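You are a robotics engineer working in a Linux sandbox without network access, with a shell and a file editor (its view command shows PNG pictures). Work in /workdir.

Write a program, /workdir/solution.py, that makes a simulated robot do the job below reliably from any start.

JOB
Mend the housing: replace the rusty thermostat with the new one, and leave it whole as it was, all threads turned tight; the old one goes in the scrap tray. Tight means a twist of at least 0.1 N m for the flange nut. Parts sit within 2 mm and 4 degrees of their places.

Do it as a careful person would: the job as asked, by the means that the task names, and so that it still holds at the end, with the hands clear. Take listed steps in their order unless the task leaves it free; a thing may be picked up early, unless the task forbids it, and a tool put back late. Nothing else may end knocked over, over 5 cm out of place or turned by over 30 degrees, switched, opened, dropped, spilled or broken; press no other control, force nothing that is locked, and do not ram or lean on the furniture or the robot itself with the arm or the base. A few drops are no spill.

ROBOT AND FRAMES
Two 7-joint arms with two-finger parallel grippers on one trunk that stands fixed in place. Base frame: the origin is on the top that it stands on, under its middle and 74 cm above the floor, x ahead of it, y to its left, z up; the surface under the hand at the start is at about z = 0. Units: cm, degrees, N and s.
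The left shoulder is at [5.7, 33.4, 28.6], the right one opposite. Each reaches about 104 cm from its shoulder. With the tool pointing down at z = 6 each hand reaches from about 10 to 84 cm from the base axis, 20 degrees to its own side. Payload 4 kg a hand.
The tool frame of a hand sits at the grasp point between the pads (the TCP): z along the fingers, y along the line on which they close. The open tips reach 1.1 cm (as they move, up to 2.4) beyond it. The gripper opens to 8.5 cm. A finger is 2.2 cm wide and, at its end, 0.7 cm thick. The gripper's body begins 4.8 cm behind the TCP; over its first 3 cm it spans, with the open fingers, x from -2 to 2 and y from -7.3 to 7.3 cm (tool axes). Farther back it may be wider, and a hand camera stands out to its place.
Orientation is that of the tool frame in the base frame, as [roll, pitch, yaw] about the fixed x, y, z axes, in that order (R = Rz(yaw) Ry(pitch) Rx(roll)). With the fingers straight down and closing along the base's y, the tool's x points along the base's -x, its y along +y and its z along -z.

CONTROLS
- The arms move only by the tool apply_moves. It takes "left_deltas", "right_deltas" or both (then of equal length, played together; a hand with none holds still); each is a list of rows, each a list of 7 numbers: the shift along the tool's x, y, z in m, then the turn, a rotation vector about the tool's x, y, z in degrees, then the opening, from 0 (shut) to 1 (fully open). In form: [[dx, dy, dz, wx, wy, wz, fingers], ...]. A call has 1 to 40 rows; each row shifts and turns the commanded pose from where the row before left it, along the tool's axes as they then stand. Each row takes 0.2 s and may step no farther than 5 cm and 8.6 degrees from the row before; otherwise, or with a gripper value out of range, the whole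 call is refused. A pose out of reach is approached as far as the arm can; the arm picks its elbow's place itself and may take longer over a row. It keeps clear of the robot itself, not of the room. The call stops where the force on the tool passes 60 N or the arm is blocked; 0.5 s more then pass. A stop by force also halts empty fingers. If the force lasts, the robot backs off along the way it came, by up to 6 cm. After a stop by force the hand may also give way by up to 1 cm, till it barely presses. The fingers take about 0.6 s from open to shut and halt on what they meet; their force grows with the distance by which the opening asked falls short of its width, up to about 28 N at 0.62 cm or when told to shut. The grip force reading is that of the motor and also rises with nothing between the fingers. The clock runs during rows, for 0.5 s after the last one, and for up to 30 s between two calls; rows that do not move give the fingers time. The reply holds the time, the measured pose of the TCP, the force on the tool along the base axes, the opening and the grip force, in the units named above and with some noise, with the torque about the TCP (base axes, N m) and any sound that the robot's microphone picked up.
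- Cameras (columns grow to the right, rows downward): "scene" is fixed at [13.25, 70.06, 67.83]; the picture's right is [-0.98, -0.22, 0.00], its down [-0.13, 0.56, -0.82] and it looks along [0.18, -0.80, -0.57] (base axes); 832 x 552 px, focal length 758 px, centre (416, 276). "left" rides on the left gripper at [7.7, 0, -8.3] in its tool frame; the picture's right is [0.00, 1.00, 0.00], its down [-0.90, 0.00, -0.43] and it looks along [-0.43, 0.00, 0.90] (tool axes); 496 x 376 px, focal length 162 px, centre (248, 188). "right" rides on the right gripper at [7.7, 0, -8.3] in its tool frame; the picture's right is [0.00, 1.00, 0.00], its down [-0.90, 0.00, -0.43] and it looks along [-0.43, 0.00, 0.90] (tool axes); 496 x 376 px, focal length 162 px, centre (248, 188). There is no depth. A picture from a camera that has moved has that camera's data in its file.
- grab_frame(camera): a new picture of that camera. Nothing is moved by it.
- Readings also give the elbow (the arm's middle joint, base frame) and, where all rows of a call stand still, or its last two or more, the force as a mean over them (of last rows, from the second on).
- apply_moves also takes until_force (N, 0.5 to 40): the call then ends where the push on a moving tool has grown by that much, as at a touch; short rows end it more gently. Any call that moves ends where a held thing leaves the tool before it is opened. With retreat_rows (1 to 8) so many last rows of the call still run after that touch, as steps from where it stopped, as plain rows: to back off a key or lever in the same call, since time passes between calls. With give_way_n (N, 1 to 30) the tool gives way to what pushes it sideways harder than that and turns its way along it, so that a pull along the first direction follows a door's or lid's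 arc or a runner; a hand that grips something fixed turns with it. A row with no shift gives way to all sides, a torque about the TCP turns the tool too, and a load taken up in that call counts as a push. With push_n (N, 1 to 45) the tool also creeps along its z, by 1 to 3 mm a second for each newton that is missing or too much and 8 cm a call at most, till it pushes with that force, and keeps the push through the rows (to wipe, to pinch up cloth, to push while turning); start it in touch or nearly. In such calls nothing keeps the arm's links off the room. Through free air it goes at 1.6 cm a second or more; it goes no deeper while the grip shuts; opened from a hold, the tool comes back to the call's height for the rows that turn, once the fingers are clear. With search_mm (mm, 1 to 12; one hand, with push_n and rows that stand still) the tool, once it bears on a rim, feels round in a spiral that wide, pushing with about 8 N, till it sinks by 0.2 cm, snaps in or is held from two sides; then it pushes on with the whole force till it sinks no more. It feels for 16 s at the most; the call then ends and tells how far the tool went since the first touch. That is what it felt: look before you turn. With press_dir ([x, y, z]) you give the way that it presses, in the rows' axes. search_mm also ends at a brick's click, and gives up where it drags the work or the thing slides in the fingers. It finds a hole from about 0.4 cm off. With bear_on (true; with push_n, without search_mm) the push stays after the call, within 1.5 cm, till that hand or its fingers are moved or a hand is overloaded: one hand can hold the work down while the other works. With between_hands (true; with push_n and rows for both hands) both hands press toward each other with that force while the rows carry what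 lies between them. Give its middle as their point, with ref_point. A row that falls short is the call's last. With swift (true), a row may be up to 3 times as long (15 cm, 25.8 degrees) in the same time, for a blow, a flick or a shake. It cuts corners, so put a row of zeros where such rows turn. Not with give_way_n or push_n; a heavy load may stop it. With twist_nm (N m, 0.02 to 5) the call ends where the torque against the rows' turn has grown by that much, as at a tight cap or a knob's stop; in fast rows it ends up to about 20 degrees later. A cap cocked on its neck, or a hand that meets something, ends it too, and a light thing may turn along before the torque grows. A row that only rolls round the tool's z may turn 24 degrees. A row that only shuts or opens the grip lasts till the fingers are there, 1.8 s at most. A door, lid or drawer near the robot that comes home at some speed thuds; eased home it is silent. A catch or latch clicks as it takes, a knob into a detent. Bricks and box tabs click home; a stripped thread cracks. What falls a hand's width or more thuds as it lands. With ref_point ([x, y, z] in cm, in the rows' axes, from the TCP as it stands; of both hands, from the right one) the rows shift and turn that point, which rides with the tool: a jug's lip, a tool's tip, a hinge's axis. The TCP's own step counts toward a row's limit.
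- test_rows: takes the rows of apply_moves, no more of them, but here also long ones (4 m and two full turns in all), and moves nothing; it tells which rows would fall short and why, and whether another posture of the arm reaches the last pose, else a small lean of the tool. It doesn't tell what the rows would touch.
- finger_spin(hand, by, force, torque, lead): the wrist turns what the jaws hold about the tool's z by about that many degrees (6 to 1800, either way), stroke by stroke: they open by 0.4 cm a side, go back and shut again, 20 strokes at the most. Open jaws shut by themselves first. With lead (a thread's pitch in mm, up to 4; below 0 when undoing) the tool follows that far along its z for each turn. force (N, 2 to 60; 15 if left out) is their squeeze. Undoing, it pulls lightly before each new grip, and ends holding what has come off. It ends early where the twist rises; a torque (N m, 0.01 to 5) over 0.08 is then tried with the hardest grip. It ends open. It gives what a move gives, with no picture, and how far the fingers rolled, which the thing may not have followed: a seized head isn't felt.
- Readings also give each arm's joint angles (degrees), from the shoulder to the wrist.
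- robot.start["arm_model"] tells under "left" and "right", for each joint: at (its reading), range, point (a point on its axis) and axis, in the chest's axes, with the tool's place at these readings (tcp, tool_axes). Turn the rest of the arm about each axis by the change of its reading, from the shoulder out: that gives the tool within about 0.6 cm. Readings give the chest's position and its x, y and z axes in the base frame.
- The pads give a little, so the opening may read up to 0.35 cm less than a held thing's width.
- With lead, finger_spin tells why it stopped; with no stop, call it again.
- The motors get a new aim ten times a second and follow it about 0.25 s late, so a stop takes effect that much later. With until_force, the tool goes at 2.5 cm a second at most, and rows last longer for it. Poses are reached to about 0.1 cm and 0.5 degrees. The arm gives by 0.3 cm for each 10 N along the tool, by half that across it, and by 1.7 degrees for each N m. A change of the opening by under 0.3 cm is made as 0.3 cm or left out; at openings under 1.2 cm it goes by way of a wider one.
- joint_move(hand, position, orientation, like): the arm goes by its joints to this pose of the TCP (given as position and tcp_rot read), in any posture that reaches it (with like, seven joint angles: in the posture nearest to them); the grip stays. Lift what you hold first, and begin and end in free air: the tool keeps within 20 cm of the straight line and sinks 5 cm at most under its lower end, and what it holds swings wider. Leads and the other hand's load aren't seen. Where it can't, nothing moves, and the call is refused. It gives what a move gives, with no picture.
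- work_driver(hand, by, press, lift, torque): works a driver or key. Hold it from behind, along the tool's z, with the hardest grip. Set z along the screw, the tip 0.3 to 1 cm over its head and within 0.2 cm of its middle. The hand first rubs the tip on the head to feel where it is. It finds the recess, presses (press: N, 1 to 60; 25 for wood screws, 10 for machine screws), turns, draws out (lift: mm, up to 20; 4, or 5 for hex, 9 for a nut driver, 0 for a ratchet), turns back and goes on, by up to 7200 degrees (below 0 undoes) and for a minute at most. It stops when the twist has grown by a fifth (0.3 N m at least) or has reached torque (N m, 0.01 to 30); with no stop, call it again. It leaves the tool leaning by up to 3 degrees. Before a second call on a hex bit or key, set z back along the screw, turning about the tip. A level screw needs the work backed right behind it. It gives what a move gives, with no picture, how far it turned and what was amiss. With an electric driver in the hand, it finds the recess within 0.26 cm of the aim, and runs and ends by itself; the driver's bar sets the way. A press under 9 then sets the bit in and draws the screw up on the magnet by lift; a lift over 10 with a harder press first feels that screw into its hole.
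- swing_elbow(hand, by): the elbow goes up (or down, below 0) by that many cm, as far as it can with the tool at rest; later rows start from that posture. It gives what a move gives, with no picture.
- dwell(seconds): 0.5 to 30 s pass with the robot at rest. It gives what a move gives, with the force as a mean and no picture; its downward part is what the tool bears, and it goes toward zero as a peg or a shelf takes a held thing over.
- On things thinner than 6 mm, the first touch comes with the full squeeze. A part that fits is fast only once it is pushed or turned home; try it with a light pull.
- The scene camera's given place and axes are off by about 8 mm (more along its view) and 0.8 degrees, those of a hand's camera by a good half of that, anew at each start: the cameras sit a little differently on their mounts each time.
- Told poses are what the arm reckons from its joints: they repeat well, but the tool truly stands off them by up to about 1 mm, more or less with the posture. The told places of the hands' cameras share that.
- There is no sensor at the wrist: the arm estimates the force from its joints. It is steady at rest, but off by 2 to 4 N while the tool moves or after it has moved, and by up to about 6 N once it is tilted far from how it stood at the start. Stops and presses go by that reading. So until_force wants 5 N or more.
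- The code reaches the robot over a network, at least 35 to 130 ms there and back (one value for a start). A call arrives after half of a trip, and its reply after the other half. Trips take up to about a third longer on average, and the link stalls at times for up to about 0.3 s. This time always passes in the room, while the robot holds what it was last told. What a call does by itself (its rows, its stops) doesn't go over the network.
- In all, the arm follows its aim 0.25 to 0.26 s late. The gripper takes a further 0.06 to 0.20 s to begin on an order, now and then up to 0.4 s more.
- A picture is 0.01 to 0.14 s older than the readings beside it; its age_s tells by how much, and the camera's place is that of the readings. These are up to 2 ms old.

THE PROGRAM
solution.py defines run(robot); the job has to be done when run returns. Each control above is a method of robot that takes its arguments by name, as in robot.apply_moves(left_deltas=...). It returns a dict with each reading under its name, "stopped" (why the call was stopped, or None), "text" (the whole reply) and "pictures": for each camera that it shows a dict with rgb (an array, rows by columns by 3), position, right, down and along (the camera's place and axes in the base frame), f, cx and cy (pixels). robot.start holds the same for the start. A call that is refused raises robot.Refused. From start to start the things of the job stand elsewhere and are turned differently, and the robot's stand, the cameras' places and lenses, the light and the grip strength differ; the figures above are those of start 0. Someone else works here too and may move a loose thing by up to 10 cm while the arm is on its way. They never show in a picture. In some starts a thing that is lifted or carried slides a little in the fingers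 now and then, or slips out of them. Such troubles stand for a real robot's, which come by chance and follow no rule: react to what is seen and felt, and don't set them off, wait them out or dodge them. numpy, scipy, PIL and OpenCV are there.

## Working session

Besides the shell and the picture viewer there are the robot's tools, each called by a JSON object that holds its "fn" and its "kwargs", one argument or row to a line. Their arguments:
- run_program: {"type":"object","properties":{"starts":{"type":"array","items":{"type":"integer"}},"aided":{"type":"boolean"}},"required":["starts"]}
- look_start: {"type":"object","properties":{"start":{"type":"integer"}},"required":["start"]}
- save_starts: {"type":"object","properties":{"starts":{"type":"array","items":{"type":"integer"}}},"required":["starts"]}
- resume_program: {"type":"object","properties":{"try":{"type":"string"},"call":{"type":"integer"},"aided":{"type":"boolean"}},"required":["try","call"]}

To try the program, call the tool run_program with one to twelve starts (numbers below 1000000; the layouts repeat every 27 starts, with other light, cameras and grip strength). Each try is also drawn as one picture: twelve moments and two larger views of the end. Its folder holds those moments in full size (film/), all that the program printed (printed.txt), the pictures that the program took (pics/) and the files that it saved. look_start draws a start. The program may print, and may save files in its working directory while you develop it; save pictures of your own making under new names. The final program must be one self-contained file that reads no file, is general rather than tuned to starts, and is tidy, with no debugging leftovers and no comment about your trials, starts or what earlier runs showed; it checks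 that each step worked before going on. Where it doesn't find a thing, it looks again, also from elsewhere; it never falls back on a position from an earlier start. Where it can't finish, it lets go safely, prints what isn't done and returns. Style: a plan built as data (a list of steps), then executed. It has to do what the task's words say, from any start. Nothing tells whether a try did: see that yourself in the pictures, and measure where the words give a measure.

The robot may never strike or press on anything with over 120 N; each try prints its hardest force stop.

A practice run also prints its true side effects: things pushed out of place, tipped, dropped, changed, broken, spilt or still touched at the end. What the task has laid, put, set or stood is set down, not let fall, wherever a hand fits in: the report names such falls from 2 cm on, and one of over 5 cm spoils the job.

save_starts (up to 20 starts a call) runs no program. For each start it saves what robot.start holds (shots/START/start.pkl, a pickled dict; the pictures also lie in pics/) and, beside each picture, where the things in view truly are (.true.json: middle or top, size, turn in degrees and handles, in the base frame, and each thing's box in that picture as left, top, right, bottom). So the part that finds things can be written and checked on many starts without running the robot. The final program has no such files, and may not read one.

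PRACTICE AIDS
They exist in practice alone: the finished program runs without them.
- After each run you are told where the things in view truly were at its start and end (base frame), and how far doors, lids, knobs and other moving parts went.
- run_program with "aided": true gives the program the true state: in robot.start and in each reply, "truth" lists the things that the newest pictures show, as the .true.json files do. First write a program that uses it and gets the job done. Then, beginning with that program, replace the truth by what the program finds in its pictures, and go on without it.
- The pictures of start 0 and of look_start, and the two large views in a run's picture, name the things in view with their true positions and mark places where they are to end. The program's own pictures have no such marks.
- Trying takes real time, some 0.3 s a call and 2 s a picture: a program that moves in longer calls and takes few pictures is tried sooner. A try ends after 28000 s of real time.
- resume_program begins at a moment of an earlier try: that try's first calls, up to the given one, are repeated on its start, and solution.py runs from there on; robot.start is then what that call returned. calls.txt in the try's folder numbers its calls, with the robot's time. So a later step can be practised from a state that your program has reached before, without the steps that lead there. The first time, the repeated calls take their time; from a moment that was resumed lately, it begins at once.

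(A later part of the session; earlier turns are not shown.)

```bash
cd /workdir && sed -n '/STILL/,/HOVER/p' runs/017_start0/log.txt | cut -c1-110 | awk '{$1="";$2="";print}' | cut -c 12-; for s in 0 10 20; do sed -n '/HOVER/,$p' runs/017_start$s/log.txt | grep 'finger\|UNDONE\|TIGHT' | sed 's/.*finger l 0//' | cut -c1-250; echo; done
```

```text
l 2 {} [35.91 10.77 18. ] [180. 0. -60.] w 2.6 F [2.3 2.1 3.5] Tz 0.01 j [-32 10]
l 2 {} [35.91 10.77 18. ] [180. 0. -60.] w 2.6 F [2.2 2. 3.6] Tz 0.0 j [-32 10]
l 2 {} [35.91 10.77 18. ] [180. 0. -60.] w 2.6 F [2.3 2.1 3.5] Tz 0.01 j [-32 10]
l 2 {} [35.91 10.77 18. ] [180. 0. -60.] w 2.6 F [2.4 2.1 3.6] Tz 0.0 j [-32 10]
01
l 1 {} [35.91 10.77 18. ] [180. 0. -60.] w 2.6 F [2.4 2.2 3.6] Tz 0.01 j [-32 10]
l 1 {} [35.91 10.77 18. ] [180. 0. -60.] w 2.6 F [2.3 2. 3.5] Tz 0.0 j [-32 10]
l 1 {} [35.91 10.77 18. ] [180. 0. -60.] w 2.6 F [2.4 2. 3.6] Tz 0.01 j [-32 10]
l 1 {} [35.91 10.77 18. ] [180. 0. -60.] w 2.6 F [2.3 2. 3.5] Tz 0.0 j [-32 10]
l 1 {} [35.91 10.77 18. ] [180. 0. -60.] w 2.6 F [2.3 2.2 3.5] Tz 0.01 j [-32 10]
l 1 {} [35.91 10.77 18. ] [180. 0. -60.] w 2.6 F [2.2 2.1 3.5] Tz 0.01 j [-32 10]
l 1 {} [35.91 10.77 18. ] [180. 0. -60.] w 2.6 F [2.4 2.1 3.5] Tz 0.0 j [-32 10]
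l 1 {} [35.91 10.77 18. ] [180. 0. -60.] w 2.6 F [2.3 2.1 3.4] Tz 0.0 j [-32 10]
l 1 {} [35.91 10.77 18. ] [180. 0. -60.] w 2.6 F [2.3 2.1 3.4] Tz 0.01 j [-32 10]
l 1 {} [35.91 10.77 18. ] [180. 0. -60.] w 2.6 F [2.2 2.1 3.6] Tz 0.0 j [-32 10]
03
l 1 {} [35.91 10.77 18. ] [180. 0. -60.] w 2.6 F [2.3 2.1 3.4] Tz 0.0 j [-32 10]
l 1 {} [35.91 10.77 18. ] [180. 0. -60.] w 2.6 F [2.4 2.1 3.5] Tz 0.0 j [-32 10]
l 1 {} [35.92 10.66 18. ] [180. 0. -60.] w 2.6 F [2.7 3.3 2.3] Tz 0.01 j [-32 10]
l 1 {} [35.92 10.66 17.99] [180. 0. -60.] w 2.6 F [2.7 3.4 2.4] Tz 0.01 j [-32 10]
l 1 {} [35.92 10.66 18. ] [180. 0. -60.] w 2.6 F [2.8 3.5 2.3] Tz 0.01 j [-32 10]
l 1 {} [35.92 10.66 18. ] [180. 0. -60.] w 2.6 F [2.8 3.3 2.3] Tz 0.01 j [-32 10]
l 1 {} [35.92 10.66 18. ] [180. 0. -60.] w 2.6 F [2.7 3.3 2.4] Tz 0.01 j [-32 10]
l 1 {} [35.92 10.66 18. ] [180. 0. -60.] w 2.6 F [2.7 3.4 2.3] Tz 0.01 j [-32 10]
l 1 {} [35.91 10.78 17.99] [180. 0. -60.] w 2.6 F [2.4 2.6 5. ] Tz 0.02 j [-32 10]
l 1 {} [35.91 10.78 17.99] [180. 0. -60.] w 2.6 F [2.4 2.6 5. ] Tz 0.02 j [-32 10]
1
l 1 {} [35.91 10.7 18. ] [180. 0. -60.] w 2.6 F [3.3 1.2 4.1] Tz 0.01 j [-32 10]
l 1 {} [36.04 10.6 17.97] [180. 0. -60.] w 2.6 F [0.7 1.2 1. ] Tz 0.01 j [-32 10]
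l 1 {} [36.04 10.5 17.97] [180. 0. -60.] w 2.6 F [0.7 2. 2.2] Tz 0.18 j [-32 9]
l 1 {} [36.04 10.51 17.96] [180. 0. -60.] w 2.6 F [0.7 2.1 2.3] Tz 0.18 j [-32 10]
l 1 {} [36.22 10.32 17.95] [180. 0. -60.] w 2.6 F [0.7 2.6 2.8] Tz -0.04 j [-32 9]
l 1 {} [36.17 10.44 17.95] [180. 0. -60.] w 2.6 F [0.4 0.9 2.6] Tz 0.05 j [-32 9]
l 1 {} [36.08 10.51 17.96] [180. 0. -60.] w 2.6 F [-2.2 1.4 2.5] Tz 0.12 j [-32 1
l 1 {} [36.04 10.6 17.96] [180. 0. -60.] w 2.6 F [-0.9 3. 1.6] Tz 0.01 j [-32 1
l 1 {} [36.03 10.7 17.97] [180. 0. -60.] w 2.6 F [1. 2.3 2.2] Tz -0.05 j [-32 10]
l 1 {} [35.92 10.78 17.99] [180. 0. -60.] w 2.6 F [0.7 1.9 4.7] Tz -0.14 j [-32 10]

l 1 {} [35.91 10.78 17.74] [180. 0. -60.] w 2.6 F [1.3 2. 0.3] Tz 0.01 j [-32 10]
l 1 {} [35.9 10.78 17.52] [180. 0. -60.] w 2.6 F [-0.5 -0.1 2.8] Tz 0.18 j [-31 1
l 1 {} [35.87 10.8 17.35] [180. 0. -60.] w 2.6 F [-0.1 0. 1.4] Tz -0.04 j [-31
l 1 {} [35.9 10.82 17.18] [180. 0. -60.] w 2.6 F [0.1 1.5 2.8] Tz -0.02 j [-31 9]
l 1 {} [35.9 10.79 16.91] [180. 0. -60.] w 2.6 F [ 0.5 -0.1 2.4] Tz -0.09 j [-31
l 4 {} [35.88 10.79 17.16] [180. 0. -60.] w 2.6 F [0.8 1.4 2.1] Tz -0.06 j [-31 9]
l 4 {} [35.9 10.8 17.37] [180. 0. -60.] w 2.6 F [3. 1. 0.4] Tz -0.08 j [-31 9]
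l 4 {} [35.89 10.8 17.58] [180. 0. -60.] w 2.6 F [2.2 2.8 2.3] Tz -0.12 j [-31 10]
l 4 {} [35.91 10.8 17.76] [180. 0. -60.] w 2.6 F [1.5 3.1 1.3] Tz -0.15 j [-32 10]
l 4 {} [35.88 10.79 17.97] [180. 0. -60.] w 2.6 F [1.2 1.1 1.2] Tz -0.13 j [-32 10]
l 1 {} [35.87 10.78 17.96] [-180. 0. -60.] w 2.6 F [1.2 2.4 3. ] Tz -0.11 j [-31

TED l first nut est [35.89 10.84 9.9 ] 0 tilt 0 ERR [-0.11 0.04 0. ] 0.2 true tilt 0
 {'by': -60, 'lead': -1.25, 'force': 25} [35.95 10.77 12.82] [180.   0.   0.] w 2.12 F [-0.2 -0.8  3. ] Tz -0.01 j [-10 -42]  fingers rolled: -60.0
  131.7 #102 UNDONE [(-30.0, [9.9, 11.0]), (-90.0, [9.9, 11.0])]
 {'by': 200, 'lead': 1.25, 'force': 20, 'torque': 0.1} [36.05 10.78 12.76] [180.   0. -15.] w 2.04 F [0.2 0.6 2.7] Tz -0.11 j [-13 -28] the twist at the wrist rose to the torque asked for fingers rolled: 42.0
  144.8 #104 TIGHT 0.1 [(-90.0, [9.9, 11.0]), (-90.0, [9.9, 11.0])]
 {'by': -60, 'lead': -1.25, 'force': 25} [36.06 10.83 12.75] [180.   0.  44.] w 2.24 F [2.  1.3 0.2] Tz 0.03 j [  3 -78]  fingers rolled: -60.0
  158.4 #106 UNDONE [(-46.0, [9.9, 11.0]), (-90.0, [9.9, 11.0])]
 {'by': 200, 'lead': 1.25, 'force': 20, 'torque': 0.15} [36.01 10.78 12.71] [180.   0.  -3.] w 2.12 F [0.6 0.8 3.2] Tz -0.01 j [ -9 -38] the twist at the wrist rose to the torque asked for fingers rolled: 83.0
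  174.0 #108 TIGHT 0.15 [(-94.0, [9.9, 11.0]), (-90.0, [9.9, 11.0])]
 {'by': -60, 'lead': -1.25, 'force': 25} [36.02 10.76 12.72] [-180.    0.   57.] w 2.12 F [1.9 2.7 2.6] Tz 0.09 j [  7 -88]  fingers rolled: -60.0
  180.2 #110 UNDONE [(-34.0, [9.9, 11.0]), (-90.0, [9.9, 11.0])]
 {'by': 200, 'lead': 1.25, 'force': 20, 'torque': 0.2} [36.04 10.77 12.7 ] [180.   0.  -4.] w 2.12 F [-0.4  1.8  2.1] Tz -0.01 j [ -8 -37] the twist at the wrist rose to the torque asked for fingers rolled: 77.0
  195.9 #112 TIGHT 0.2 [(-94.0, [9.9, 11.0]), (-90.0, [9.9, 11.0])]
 {'by': -60, 'lead': -1.25, 'force': 25} [36.03 10.82 12.7 ] [180.   0.  55.] w 2.12 F [1.1 1.  2.9] Tz -0.08 j [  8 -86]  fingers rolled: -60.0
  210.0 #114 UNDONE [(-36.0, [9.9, 11.0]), (-90.0, [9.9, 11.0])]
 {'by': 200, 'lead': 1.25, 'force': 20, 'torque': 0.3} [35.92 10.78 12.66] [-180.   -0. -145.] w 2.04 F [0.8 2.3 3.9] Tz 0.01 j [-44  80]  fingers rolled: 200.0
  219.6 #116 TIGHT 0.3 [(-99.0, [9.9, 11.0]), (-90.0, [9.9, 11.0])]
 {'by': 120, 'lead': 1.25, 'force': 20, 'torque': 0.3} [36.08 10.76 12.71] [-180.    0.   95.] w 2.24 F [-0.8  1.   1.8] Tz -0.09 j [-75 176]  fingers rolled: 120.0
  227.9 #118 TIGHT 0.3 [(-99.0, [9.9, 11.0]), (-90.0, [9.9, 11.0])]
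 {'by': 120, 'lead': 1.25, 'force': 20, 'torque': 0.4} [36.   10.76 12.77] [-180.    0.   95.] w 2.24 F [ 0.6 -0.2  2. ] Tz 0.0 j [-76 176]  fingers rolled: 120.0
  244.3 #120 TIGHT 0.4 [(-99.0, [9.9, 11.0]), (-90.0, [9.9, 11.0])]
 {'by': 120, 'lead': 1.25, 'force': 20, 'torque': 0.6} [35.99 10.76 12.81] [-180.    0.   95.] w 2.24 F [1.  0.4 3.2] Tz -0.05 j [-77 175]  fingers rolled: 120.0
  260.2 #122 TIGHT 0.6 [(-100.0, [9.9, 11.0]), (-90.0, [9.9, 11.0])]
 {'by': 120, 'lead': 1.25, 'force': 20, 'torque': 1.0} [36.01 10.73 12.84] [-180.    0.   95.] w 2.24 F [2.3 3.2 2.1] Tz 0.05 j [-76 175]  fingers rolled: 120.0
  276.0 #124 TIGHT 1.0 [(-100.0, [9.9, 11.0]), (-90.0, [9.9, 11.0])]

 {'by': -60, 'lead': -1.25, 'force': 25} [26.11 15.78 12.77] [180.   0.  -0.] w 2.0 F [ 0.2 -0.3  1.6] Tz -0.11 j [-18 -48]  fingers rolled: -60.0
  135.9 #107 UNDONE [(-30.0, [9.9, 11.0]), (-90.0, [9.9, 11.0])]
 {'by': 200, 'lead': 1.25, 'force': 20, 'torque': 0.1} [25.99 15.78 12.72] [180.   0. -18.] w 2.04 F [ 1.3 -0.2  1.4] Tz -0.11 j [-21 -32] the twist at the wrist rose to the torque asked for fingers rolled: 42.0
  148.8 #109 TIGHT 0.1 [(-91.0, [9.9, 11.0]), (-90.0, [9.9, 11.0])]
 {'by': -60, 'lead': -1.25, 'force': 25} [26.   15.79 12.71] [180.   0.  42.] w 2.2 F [1.6 1.1 2.2] Tz -0.1 j [ -8 -85]  fingers rolled: -60.0
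  162.7 #111 UNDONE [(-48.0, [9.9, 11.0]), (-90.0, [9.9, 11.0])]
 {'by': 200, 'lead': 1.25, 'force': 20, 'torque': 0.15} [25.96 15.77 12.68] [180.   0.  -1.] w 2.12 F [ 1.2 -1.   0.4] Tz -0.06 j [-16 -46] the twist at the wrist rose to the torque asked for fingers rolled: 59.0
  177.4 #113 TIGHT 0.15 [(-91.0, [9.9, 11.0]), (-90.0, [9.9, 11.0])]
 {'by': -60, 'lead': -1.25, 'force': 25} [25.96 15.76 12.7 ] [-180.    0.   59.] w 2.12 F [0.1 0.2 1.5] Tz -0.03 j [  -3 -100]  fingers rolled: -60.0
  183.6 #115 UNDONE [(-31.0, [9.9, 11.0]), (-90.0, [9.9, 11.0])]
 {'by': 200, 'lead': 1.25, 'force': 20, 'torque': 0.2} [25.97 15.77 12.66] [180.   0. -16.] w 2.04 F [ 1.6 -1.   2.5] Tz -0.05 j [-19 -32] the twist at the wrist rose to the torque asked for fingers rolled: 70.0
  197.4 #117 TIGHT 0.2 [(-104.0, [9.9, 11.0]), (-90.0, [9.9, 11.0])]
 {'by': -60, 'lead': -1.25, 'force': 25} [25.97 15.79 12.66] [180.   0.  44.] w 2.12 F [ 0.2 -1.4  0.8] Tz -0.11 j [ -5 -86]  fingers rolled: -60.0
  211.0 #119 UNDONE [(-47.0, [9.9, 11.0]), (-90.0, [9.9, 11.0])]
 {'by': 200, 'lead': 1.25, 'force': 20, 'torque': 0.3} [25.98 15.77 12.61] [-180.    0.  -11.] w 2.12 F [ 0.8 -0.5  0. ] Tz -0.1 j [-16 -37] the twist at the wrist rose to the torque asked for fingers rolled: 83.0
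  226.4 #121 TIGHT 0.3 [(-101.0, [9.9, 11.0]), (-90.0, [9.9, 11.0])]
 {'by': 120, 'lead': 1.25, 'force': 20, 'torque': 0.3} [25.97 15.79 12.65] [180.   1. -74.] w 2.0 F [ 0.1 -1.3  0.9] Tz -0.07 j [-30  19]  fingers rolled: 120.0
  250.5 #123 TIGHT 0.3 [(-104.0, [9.9, 11.0]), (-90.0, [9.9, 11.0])]
 {'by': 120, 'lead': 1.25, 'force': 20, 'torque': 0.4} [26.04 15.8  12.66] [180.  -0. 166.] w 2.12 F [ 0.5 -2.   1.1] Tz -0.09 j [-63 115]  fingers rolled: 120.0
  260.1 #125 TIGHT 0.4 [(-105.0, [9.9, 11.0]), (-90.0, [9.9, 11.0])]
 {'by': 120, 'lead': 1.25, 'force': 20, 'torque': 0.6} [26.09 15.75 12.73] [180.  -0. 166.] w 2.04 F [1.2 0.1 1.5] Tz 0.02 j [-80  96]  fingers rolled: 120.0
  278.9 #127 TIGHT 0.6 [(-105.0, [9.9, 11.0]), (-90.0, [9.9, 11.0])]
 {'by': 120, 'lead': 1.25, 'force': 20, 'torque': 1.0} [26.08 15.75 12.86] [180.   0. 166.] w 2.12 F [ 0.5 -0.4  0.6] Tz -0.09 j [-80  97]  fingers rolled: 120.0
  294.9 #129 TIGHT 1.0 [(-105.0, [9.9, 11.0]), (-90.0, [9.9, 11.0])]

 {'by': -60, 'lead': -1.25, 'force': 25} [35.9   5.86 12.79] [180.   0.   0.] w 2.0 F [-1.  -0.1 -0.1] Tz 0.14 j [-21 -55]  fingers rolled: -60.0
  131.4 #106 UNDONE [(-30.0, [9.9, 11.0]), (-90.0, [9.9, 11.0])]
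 {'by': 200, 'lead': 1.25, 'force': 20, 'torque': 0.1} [35.96  5.84 12.78] [180.   0. -15.] w 2.05 F [-0.3 -0.4  0.5] Tz -0.07 j [-24 -42] the twist at the wrist rose to the torque asked for fingers rolled: 42.0
  144.2 #108 TIGHT 0.1 [(-88.0, [9.9, 11.0]), (-90.0, [9.9, 11.0])]
 {'by': -60, 'lead': -1.25, 'force': 25} [35.96  5.86 12.78] [180.   0.  44.] w 2.2 F [-0.8 -1.9 -0.5] Tz -0.02 j [ -2 -87]  fingers rolled: -60.0
  158.0 #110 UNDONE [(-45.0, [9.9, 11.0]), (-90.0, [9.9, 11.0])]
 {'by': 200, 'lead': 1.25, 'force': 20, 'torque': 0.15} [35.99  5.89 12.76] [180.   0.  39.] w 2.05 F [-0.1 -0.1 -2. ] Tz 0.04 j [ -3 -82] the twist at the wrist rose to the torque asked for fingers rolled: 42.0
  171.1 #112 TIGHT 0.15 [(-95.0, [9.9, 11.0]), (-90.0, [9.9, 11.0])]
 {'by': -60, 'lead': -1.25, 'force': 25} [35.9   5.94 12.75] [180.   0.  98.] w 2.2 F [-1.4 -1.   0.5] Tz -0.25 j [  17 -130]  fingers rolled: -60.0
  184.9 #114 UNDONE [(-52.0, [9.9, 11.0]), (-90.0, [9.9, 11.0])]
 {'by': 200, 'lead': 1.25, 'force': 20, 'torque': 0.2} [35.97  5.9  12.73] [180.   0.  56.] w 2.0 F [-2.3 -1.6 -1.8] Tz -0.12 j [  6 -94] the twist at the wrist rose to the torque asked for fingers rolled: 59.0
  199.7 #116 TIGHT 0.2 [(-95.0, [9.9, 11.0]), (-89.0, [9.9, 11.0])]
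 {'by': -60, 'lead': -1.25, 'force': 25} [35.93  5.89 12.74] [180.   0. 114.] w 2.0 F [-0.4 -1.1  0.4] Tz -0.03 j [  25 -141]  fingers rolled: -60.0
  214.3 #118 UNDONE [(-36.0, [9.9, 11.0]), (-89.0, [9.9, 11.0])]
 {'by': 200, 'lead': 1.25, 'force': 20, 'torque': 0.3} [35.94  5.82 12.71] [-180.   -0.  -86.] w 2.12 F [-0.8 -0.1 -0.7] Tz -0.17 j [-26  27]  fingers rolled: 200.0
  226.0 #120 TIGHT 0.3 [(-104.0, [9.9, 11.0]), (-89.0, [9.9, 11.0])]
 {'by': 120, 'lead': 1.25, 'force': 20, 'torque': 0.3} [35.94  5.83 12.68] [ 180.   -0. -138.] w 2.25 F [-1.  0. -1.] Tz -0.13 j [-40  69] the twist at the wrist rose to the torque asked for fingers rolled: 77.0
  241.7 #122 TIGHT 0.3 [(-105.0, [9.9, 11.0]), (-89.0, [9.9, 11.0])]
 {'by': 120, 'lead': 1.25, 'force': 20, 'torque': 0.4} [36.01  5.85 12.71] [-180.    0.  102.] w 2.12 F [-0.8 -1.7 -2. ] Tz -0.15 j [-70 168]  fingers rolled: 120.0
  250.4 #124 TIGHT 0.4 [(-105.0, [9.9, 11.0]), (-89.0, [9.9, 11.0])]
 {'by': 120, 'lead': 1.25, 'force': 20, 'torque': 0.6} [36.01  5.85 12.73] [-180.    0.  103.] w 2.12 F [-0.8  0.5 -0.5] Tz -0.17 j [-70 167]  fingers rolled: 120.0
  266.1 #126 TIGHT 0.6 [(-106.0, [9.9, 11.0]), (-89.0, [9.9, 11.0])]
 {'by': 120, 'lead': 1.25, 'force': 20, 'torque': 1.0} [35.97  5.88 12.73] [-180.    0.  103.] w 2.12 F [-1.6 -1.4 -0.5] Tz -0.07 j [-70 167]  fingers rolled: 120.0
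  281.3 #128 TIGHT 1.0 [(-106.0, [9.9, 11.0]), (-89.0, [9.9, 11.0])]
```

```bash
cd /workdir && for s in 0 22; do grep -B1 'finger' runs/016_start$s/log.txt | grep -v '^--' | cut -c1-250 | sed 's/{.*}//' ; done | tail -40; ls runs/016_start0/pics | head -5; python3 - <<'E'
import cv2
im=cv2.imread('/workdir/shots/1/pics/000_scene.png'); im2=cv2.imread('/workdir/shots/24/pics/000_scene.png')
import numpy as np
cv2.imwrite('/workdir/dev/s1.png',cv2.resize(np.hstack([im[:300,200:700],im2[:300,150:650]]),None,fx=2,fy=2,interpolation=cv2.INTER_CUBIC))
E
```

```text
  458.7 #90 SPUN l second nut est [35.92  1.24  9.9 ] 0 tilt 0 ERR [-0.08  0.04 -0.6 ] 10.2 true tilt 0 inhand [ 0.06 -0.03  2.83] w 2.12  
  509.5 #91    . finger l 0  [35.94  1.21 14.12] [-180.    0.  170.] w 1.28 F [1.9 0.9 2. ] Tz -0.2 j [  70 -173] it has come off its thread and is still held fingers rolled: -540.0
  662.2 #211    . apply_ l 10  [45.23 27.65 10.01] [ 180.    0. -110.] w 5.12 F [0.2 0.4 4.2] Tz -0.14 j [-51  63] stopped in row 5 (left hand): the force on the tool changed by as much as was asked; the commanded pose now li
  662.2 #211 TROUBLE the fingers met something over the outlet [('new thermostat', [35.9, 6.0, 7.0], 0), ('water outlet', [46.4, 29.7, 4.0], 0), ('flange nut', [48.9, 11.0, 0.6], 0), ('flange nut', [48.8, 1.0, 0.6], 0), ('rusty thermostat', [19.9, -1
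  737.5 #276    . apply_ l 1  [35.91 10.8  13.34] [ 180.    0. -156.] w 2.24 F [1.1 1.1 3.3] Tz -0.03 j [-69  72] 
  796.8 #277    . finger l 0  [35.99 10.71 13.02] [180.   0.  94.] w 2.12 F [2.1 0.  1.1] Tz -0.11 j [-78 175]  fingers rolled: 830.0
  799.9 #281    . apply_ l 1  [35.9  10.8  13.05] [180.  -0.  94.] w 2.12 F [ 1.6 -0.6  1.5] Tz -0.1 j [-82 172] 
  869.2 #282    . finger l 0  [36.   10.73 12.76] [180.   0. 104.] w 2.12 F [ 1.2 -0.3  3.5] Tz 0.01 j [-73 168]  fingers rolled: 890.0
  870.0 #283    . apply_ l 1  [35.89 10.8  12.74] [180.  -0. 104.] w 2.12 F [1.  1.5 4. ] Tz -0.09 j [-73 168] 
  908.2 #284    . finger l 0  [36.05 10.73 12.68] [180.   0. 160.] w 2.04 F [-0.3  1.3  1.6] Tz -0.11 j [-59 123] the twist at the wrist rose to the torque asked for fingers rolled: 322.0
  944.1 #316    . apply_ l 1  [35.9   1.2  13.35] [-180.    0.  174.] w 2.24 F [2.6 2.3 2.7] Tz -0.02 j [-53 105] 
 1015.3 #317    . finger l 0  [36.01  1.15 13.1 ] [-179.    1.   94.] w 2.12 F [1.7 1.  2.2] Tz -0.06 j [-69 174]  fingers rolled: 980.0
 1018.4 #321    . apply_ l 1  [35.89  1.24 12.98] [-180.    0.   94.] w 2.12 F [2.2 0.4 2.3] Tz -0.07 j [-72 172] 
 1088.0 #322    . finger l 0  [35.96  1.18 12.85] [180.   0. 104.] w 2.12 F [0.8 0.9 3.4] Tz -0.15 j [-67 164]  fingers rolled: 890.0
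 1091.2 #326    . apply_ l 1  [35.84  1.12 12.72] [180.  -0. 104.] w 2.12 F [2.6 1.5 1.4] Tz -0.14 j [-66 165] 
 1117.1 #327    . finger l 0  [35.99  1.15 12.67] [180.  -0. 140.] w 2.07 F [2.  0.6 1.5] Tz -0.19 j [-58 135] the twist at the wrist rose to the torque asked for fingers rolled: 147.0
   87.9 #58    . apply_ l 1  [36.    5.86 12.69] [180.  -0. -60.] w 2.55 F [-1.  -0.7 -0.5] Tz 0.01 j [-21   6] 
  165.3 #59    . finger l 0  [35.99  5.8  12.96] [-180.    0.  180.] w 2.12 F [0.4 0.5 0. ] Tz 0.09 j [  70 -175]  fingers rolled: -960.0
  165.3 #59 SPUN l first nut est [35.92  5.79  9.9 ] 0 tilt 0 ERR [-0.08 -0.01 -0.3 ] 0.0 true tilt 0 inhand [-0.04  0.11  2.76] w 2.12  
  233.4 #60    . finger l 0  [35.95  5.8  13.19] [-179.    0.  179.] w 2.12 F [-0.6  1.7 -0.3] Tz -0.06 j [  70 -175]  fingers rolled: -720.0
  233.4 #60 SPUN l first nut est [35.92  5.79  9.9 ] 0 tilt 0 ERR [-0.08 -0.01 -0.6 ] 1.0 true tilt 0 inhand [-0.08  0.12  2.69] w 2.12  
  283.9 #61    . finger l 0  [35.97  5.78 13.91] [-180.    0.  179.] w 1.29 F [0.2 0.3 0.3] Tz 0.03 j [  76 -172] it has come off its thread and is still held fingers rolled: -540.0
  316.3 #90    . apply_ l 1  [35.96 -3.84 12.81] [-180.    0.  -60.] w 2.65 F [-0.2  0.6 -0.4] Tz 0.08 j [11 16] 
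  393.5 #91    . finger l 0  [35.9  -3.78 13.14] [-180.   -0.  160.] w 2.12 F [-0.1  0.9  0.2] Tz -0.03 j [  57 -175]  fingers rolled: -940.0
  393.5 #91 SPUN l second nut est [35.92 -3.81  9.9 ] 0 tilt 0 ERR [-0.08 -0.01 -0.3 ] 20.0 true tilt 0 inhand [-0.11  0.12  2.94] w 2.12  
  461.8 #92    . finger l 0  [35.97 -3.8  13.43] [-180.    1.  160.] w 2.12 F [-0.6  0.  -0.4] Tz 0.0 j [  58 -175]  fingers rolled: -720.0
  461.8 #92 SPUN l second nut est [35.92 -3.81  9.9 ] 0 tilt 0 ERR [-0.08 -0.01 -0.6 ] 20.0 true tilt 0 inhand [-0.    0.11  2.93] w 2.12  
  512.4 #93    . finger l 0  [35.99 -3.85 14.12] [180.   1. 160.] w 1.29 F [ 0.3  1.3 -0.8] Tz -0.01 j [  64 -172] it has come off its thread and is still held fingers rolled: -540.0
  691.2 #249    . apply_ l 1  [35.97  5.89 13.39] [-180.    0. -126.] w 2.23 F [-0.1 -0.3  0.1] Tz -0.03 j [-10  77] 
  751.5 #250    . finger l 0  [36.    5.82 13.18] [-180.    0.   94.] w 2.12 F [ 0.1  0.5 -1.1] Tz -0.04 j [-72 176]  fingers rolled: 860.0
  753.0 #252    . apply_ l 1  [35.95  5.86 13.06] [180.  -0.  94.] w 2.12 F [ 1.2  0.7 -1. ] Tz -0.03 j [-75 173] 
  822.4 #253    . finger l 0  [35.97  5.85 12.64] [180.   0. 103.] w 2.12 F [ 0.4  0.9 -0.3] Tz -0.03 j [-70 166]  fingers rolled: 890.0
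  825.7 #257    . apply_ l 1  [36.    5.89 12.77] [-180.    0.  103.] w 2.12 F [ 0.7  0.3 -0.2] Tz 0.0 j [-70 166] 
  862.8 #258    . finger l 0  [35.94  5.8  12.68] [-180.    0. -169.] w 2.12 F [-0.4  0.9 -0.7] Tz -0.04 j [-48  94] the twist at the wrist rose to the torque asked for fingers rolled: 322.0
  900.8 #293    . apply_ l 1  [35.95 -3.73 13.4 ] [-180.    0. -156.] w 2.23 F [ 0.4 -0.6 -1.3] Tz -0.03 j [-43  78] 
  960.5 #294    . finger l 0  [35.98 -3.82 12.99] [180.   0. 104.] w 2.12 F [-0.2 -0.4  0.4] Tz -0.02 j [-64 164]  fingers rolled: 820.0
  963.8 #298    . apply_ l 1  [35.97 -3.68 13.07] [180.  -0. 104.] w 2.12 F [ 0.3 -0.8 -1.2] Tz -0.1 j [-64 164] 
 1033.9 #299    . finger l 0  [35.98 -3.76 12.78] [-180.    1.  104.] w 2.12 F [-1.1 -0.5  0.2] Tz -0.03 j [-64 165]  fingers rolled: 900.0
 1037.1 #303    . apply_ l 1  [35.91 -3.67 12.72] [180.   0. 104.] w 2.12 F [-0.4 -0.7  0.7] Tz -0.1 j [-63 164] 
 1075.3 #304    . finger l 0  [35.9  -3.8  12.63] [180.   0. 173.] w 2.12 F [ 0.5  0.1 -1.6] Tz 0.01 j [-46 106] the twist at the wrist rose to the torque asked for fingers rolled: 322.0
000_left.json
000_left.png
000_right.json
000_right.png
000_scene.json
```

View /workdir/runs/016_start22/film.png

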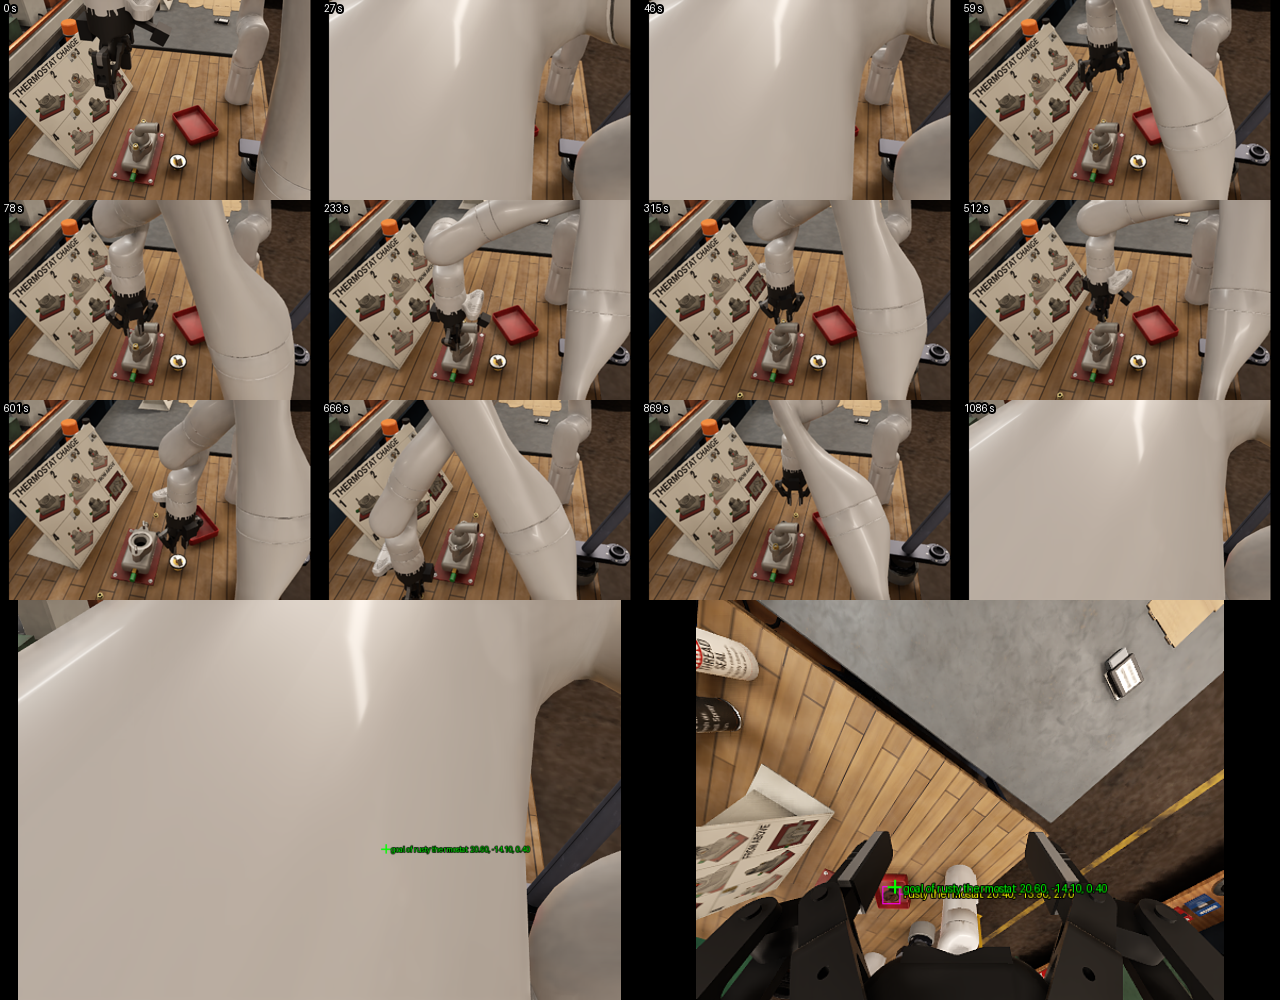

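```bash
cd /workdir && for d in runs/014_start*; do n=$(grep -c SLIP $d/printed.txt); echo "== $d slips $n: $(grep '   IN' $d/printed.txt | awk '{gsub(/\[|\]/," "); printf "%s ",$4}')"; done; grep -B7 -A6 SLIP runs/014_start*/printed.txt | grep -v '^--' | cut -d- -f2- | cut -c1-170 | head -90
```

```text
== runs/014_start1 slips 0: 3.38 3.37 3.34 3.4 4.01 3.98 4.02 3.99 3.97 3.98 4.05 4.02 3.96 3.98 4.01 4.05 
== runs/014_start10 slips 1: 3.43 3.38 3.39 3.33 3.43 3.87 3.86 3.91 3.86 3.89 3.82 3.83 4.36 4.36 4.37 8.06 8.06 
== runs/014_start13 slips 0: 3.39 3.35 3.43 3.43 3.36 3.37 3.35 3.4 3.39 3.4 3.39 3.38 3.39 3.4 3.37 3.4 
== runs/014_start16 slips 0: 
== runs/014_start18 slips 2: 3.48 5.48 5.48 3.4 5.44 5.44 3.45 3.49 3.45 3.48 3.43 3.49 
== runs/014_start2 slips 0: 3.43 3.37 3.48 3.43 3.43 3.42 3.38 3.37 3.45 3.4 3.44 3.47 3.47 3.44 3.39 3.39 
== runs/014_start21 slips 0: 
== runs/014_start26 slips 0: 3.5 3.5 3.52 3.46 3.52 3.49 3.48 3.48 3.47 3.49 3.46 3.53 3.51 3.53 3.42 3.48 
== runs/014_start3 slips 0: 
== runs/014_start6 slips 1: 3.38 5.41 5.41 3.36 3.29 3.38 3.31 3.37 3.36 3.32 3.37 3.39 3.35 3.38 
== runs/014_start7 slips 0: 3.47 3.47 3.44 3.47 3.46 3.46 3.38 3.48 3.47 3.46 3.44 3.45 3.39 3.43 3.42 3.41 
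== runs/014_start9 slips 0: 
   IN [-0.07 -0.    4.36] dyaw -0 tilt 1 [17.1, 29.0, 19.5] [17.1, 21.8]
r go [26. 11. 24.] p [25.95 11.03 24.16] yaw -162.0 tilt 0.1 F [ 0.1 -0.3 -2. ] Tz -0.24 w 1.2 36.5 j3,7 [-48.8 -69.9] t 114.4 
   IN [-0.06  0.01  4.36] dyaw 0 tilt 1 [25.9, 11.0, 19.8] [17.5, 22.2]
r go [17.2  29.   23.75] p [17.17 29.04 23.77] yaw -161.9 tilt 0.1 F [ 0.3  0.5 -1.9] Tz 0.07 w 1.2 36.0 j3,7 [-41.3 -75.7] t 116.5 
   IN [-0.17 -0.02  4.37] dyaw -0 tilt 1 [17.0, 29.0, 19.4] [17.1, 21.8]
r go [17.2  29.    8.75] p [17.27 29.08 10.47] yaw -162.0 tilt 0.1 F [-0.4  0.2 -2.2] Tz -0.16 w 0.0 29.1 j3,7 [-39.5 -80.4] t 118.0 stopped in row 5 (right hand): the he
   IN [-0.13 -5.02  8.06] dyaw -2 tilt 66 [15.6, 33.8, 2.4] [-1.1, 5.9]
0.7, 50.1]
right joints allow a turn about the tool's z of: [110.0, -30.0]
chest position: [-0.01, -0.0, 28.59]
chest axes: [[1.0, 0.0, 0.0], [0.0, 1.0, 0.0], [0.0, 0.0, 1.0]]
stopped in row 5 (right hand): the held thing left the tool; the commanded pose is now the measured one
   IN [-0.13 -5.02  8.06] dyaw -2 tilt 66 [15.6, 33.8, 2.4] [-1.1, 5.9]
r go [17.27 29.08 24.  ] p [17.28 29.08 23.92] yaw -162.0 tilt 0.1 F [ 0.3  0.2 -0.2] Tz -0.24 w 0.0 28.8 j3,7 [-39.4 -74.9] t 121.9 
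l go [28.4 41.7 22. ] p [28.41 41.77 22.  ] yaw -121.7 tilt 0.2 F [ 0.4  0.8 -0.4] Tz 0.14 w 2.96 0.1 j3,7 [-29.9 -34.6] t 94.9 
l go [28.4 41.7 11.3] p [28.39 41.72 11.27] yaw -121.9 tilt 0.4 F [ 1.4  1.1 -1.3] Tz -0.07 w 2.96 0.0 j3,7 [-27.2 -51. ] t 96.2 
l go [28.4  41.7   5.75] p [28.47 41.74  5.75] yaw -122.0 tilt 0.3 F [-0.7 -0.4 -1.6] Tz 0.02 w 2.96 0.0 j3,7 [-15.7 -62. ] t 97.3 
l go [28.4  41.7   5.75] p [28.43 41.79  5.78] yaw -121.9 tilt 0.3 F [-0.2  0.1 -0.1] Tz 0.02 w 1.19 39.2 j3,7 [-15.5 -62. ] t 98.9 
   IN [-0.08  0.03  3.48] dyaw -0 tilt 0 [28.4, 41.7, 2.3] [0.0, 4.6]
l go [28.4  41.7   7.75] p [28.45 41.8   7.78] yaw -121.9 tilt 0.1 F [-0.4  2.  -0.2] Tz -0.11 w 0.24 2.0 j3,7 [-20.7 -58.3] t 100.0 
   IN [-0.31 -0.32  5.48] dyaw 1 tilt 0 [28.0, 41.7, 2.3] [0.0, 4.6]
runs/014_start18/printed.txt:SLIP ripper_width: 8.53
right_grasp_force: 0.1
right_joint angles: [-13.3, -1.1, 25.0, 101.5, 0.4, 79.6, 38.4]
right_elbow: [5.3, -33.5, 70.7]
left joints allow a turn about the tool's z of: [300.0, -240.0]
chest position: [0.01, 0.0, 28.58]
chest axes: [[1.0, 0.0, 0.0], [0.0, 1.0, 0.0], [0.0, 0.0, 1.0]]
l go [28.  41.7 22. ] p [28.02 41.68 22.04] yaw -121.1 tilt 0.2 F [-1.3  0.3  0.1] Tz -0.08 w 2.99 0.0 j3,7 [-28.4 -34.8] t 104.1 
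l go [28.  41.7 11.3] p [27.98 41.66 11.27] yaw -121.1 tilt 0.4 F [-1.6 -0.9 -0.3] Tz -0.05 w 2.99 0.1 j3,7 [-26.2 -51.2] t 105.4 
l go [28.   41.7   5.75] p [27.93 41.64  5.75] yaw -121.0 tilt 0.3 F [-1.1  1.5  0.5] Tz -0.09 w 2.99 0.1 j3,7 [-16.3 -64.9] t 106.5 
l go [28.   41.7   5.75] p [27.99 41.67  5.7 ] yaw -121.0 tilt 0.3 F [-1.6  0.6 -0.3] Tz -0.1 w 1.19 39.7 j3,7 [-16.1 -65. ] t 108.1 
   IN [0.04 0.   3.4 ] dyaw 0 tilt 0 [28.0, 41.7, 2.3] [0.0, 4.6]
l go [28.   41.7   7.75] p [28.01 41.67  7.74] yaw -121.0 tilt 0.2 F [-0.1 -0.9 -0.8] Tz -0.15 w 0.0 32.5 j3,7 [-21.8 -61. ] t 109.5 stopped in row 1 (left hand): the hel
   IN [ 0.08 -0.5   5.44] dyaw -2 tilt 0 [27.6, 42.0, 2.3] [0.0, 4.6]
runs/014_start18/printed.txt:SLIP 
right_elbow: [5.3, -33.51, 70.69]
left joints allow a turn about the tool's z of: [300.0, -240.0]
chest position: [0.01, 0.0, 28.58]
chest axes: [[1.0, 0.0, 0.0], [0.0, 1.0, 0.0], [0.0, 0.0, 1.0]]
stopped in row 1 (left hand): the held thing left the tool; the commanded pose is now the measured one
   IN [ 0.08 -0.5   5.44] dyaw -2 tilt 0 [27.6, 42.0, 2.3] [0.0, 4.6]
l go [27.6 16.7 22. ] p [27.64 16.69 21.95] yaw 115.0 tilt 0.2 F [ 0.7  1.2 -0.3] Tz 0.09 w 3.01 0.0 j3,7 [-15.4  27.8] t 96.0 
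l go [27.6 16.7 11.3] p [27.62 16.73 11.29] yaw 115.0 tilt 0.2 F [1.  1.1 1.1] Tz 0.28 w 3.01 0.0 j3,7 [-14.3  20.6] t 97.3 
l go [27.6  16.7   5.75] p [27.69 16.69  5.67] yaw 115.0 tilt 0.2 F [ 0.3  1.5 -0.3] Tz 0.17 w 3.01 0.0 j3,7 [-9.4 15.4] t 98.5 
l go [27.6  16.7   5.75] p [27.71 16.71  5.7 ] yaw 115.0 tilt 0.2 F [-0.1  1.8 -0.4] Tz 0.15 w 0.0 17.8 j3,7 [-9.3 15.4] t 100.2 
   IN [ 3.1  -6.17  3.38] dyaw 1 tilt 0 [34.6, 16.5, 2.3] [0.0, 4.6]
l go [27.6  16.7   7.75] p [27.69 16.73  7.72] yaw 115.0 tilt 0.1 F [ 2.5 -0.2 -0.3] Tz -0.08 w 0.0 17.8 j3,7 [-11.8  16.9] t 101.3 
   IN [ 3.12 -6.17  5.41] dyaw 1 tilt 0 [34.6, 16.5, 2.3] [0.0, 4.6]
runs/014_start6/printed.txt:SLIP per_width: 8.51
right_grasp_force: 0.1
right_joint angles: [-13.7, -1.2, 24.4, 101.8, 0.4, 79.3, 37.9]
right_elbow: [5.3, -33.39, 70.71]
left joints allow a turn about the tool's z of: [230.0, -280.0]
chest position: [-0.03, 0.0, 28.58]
chest axes: [[1.0, 0.0, 0.0], [0.0, 1.0, 0.0], [0.0, 0.0, 1.0]]
```

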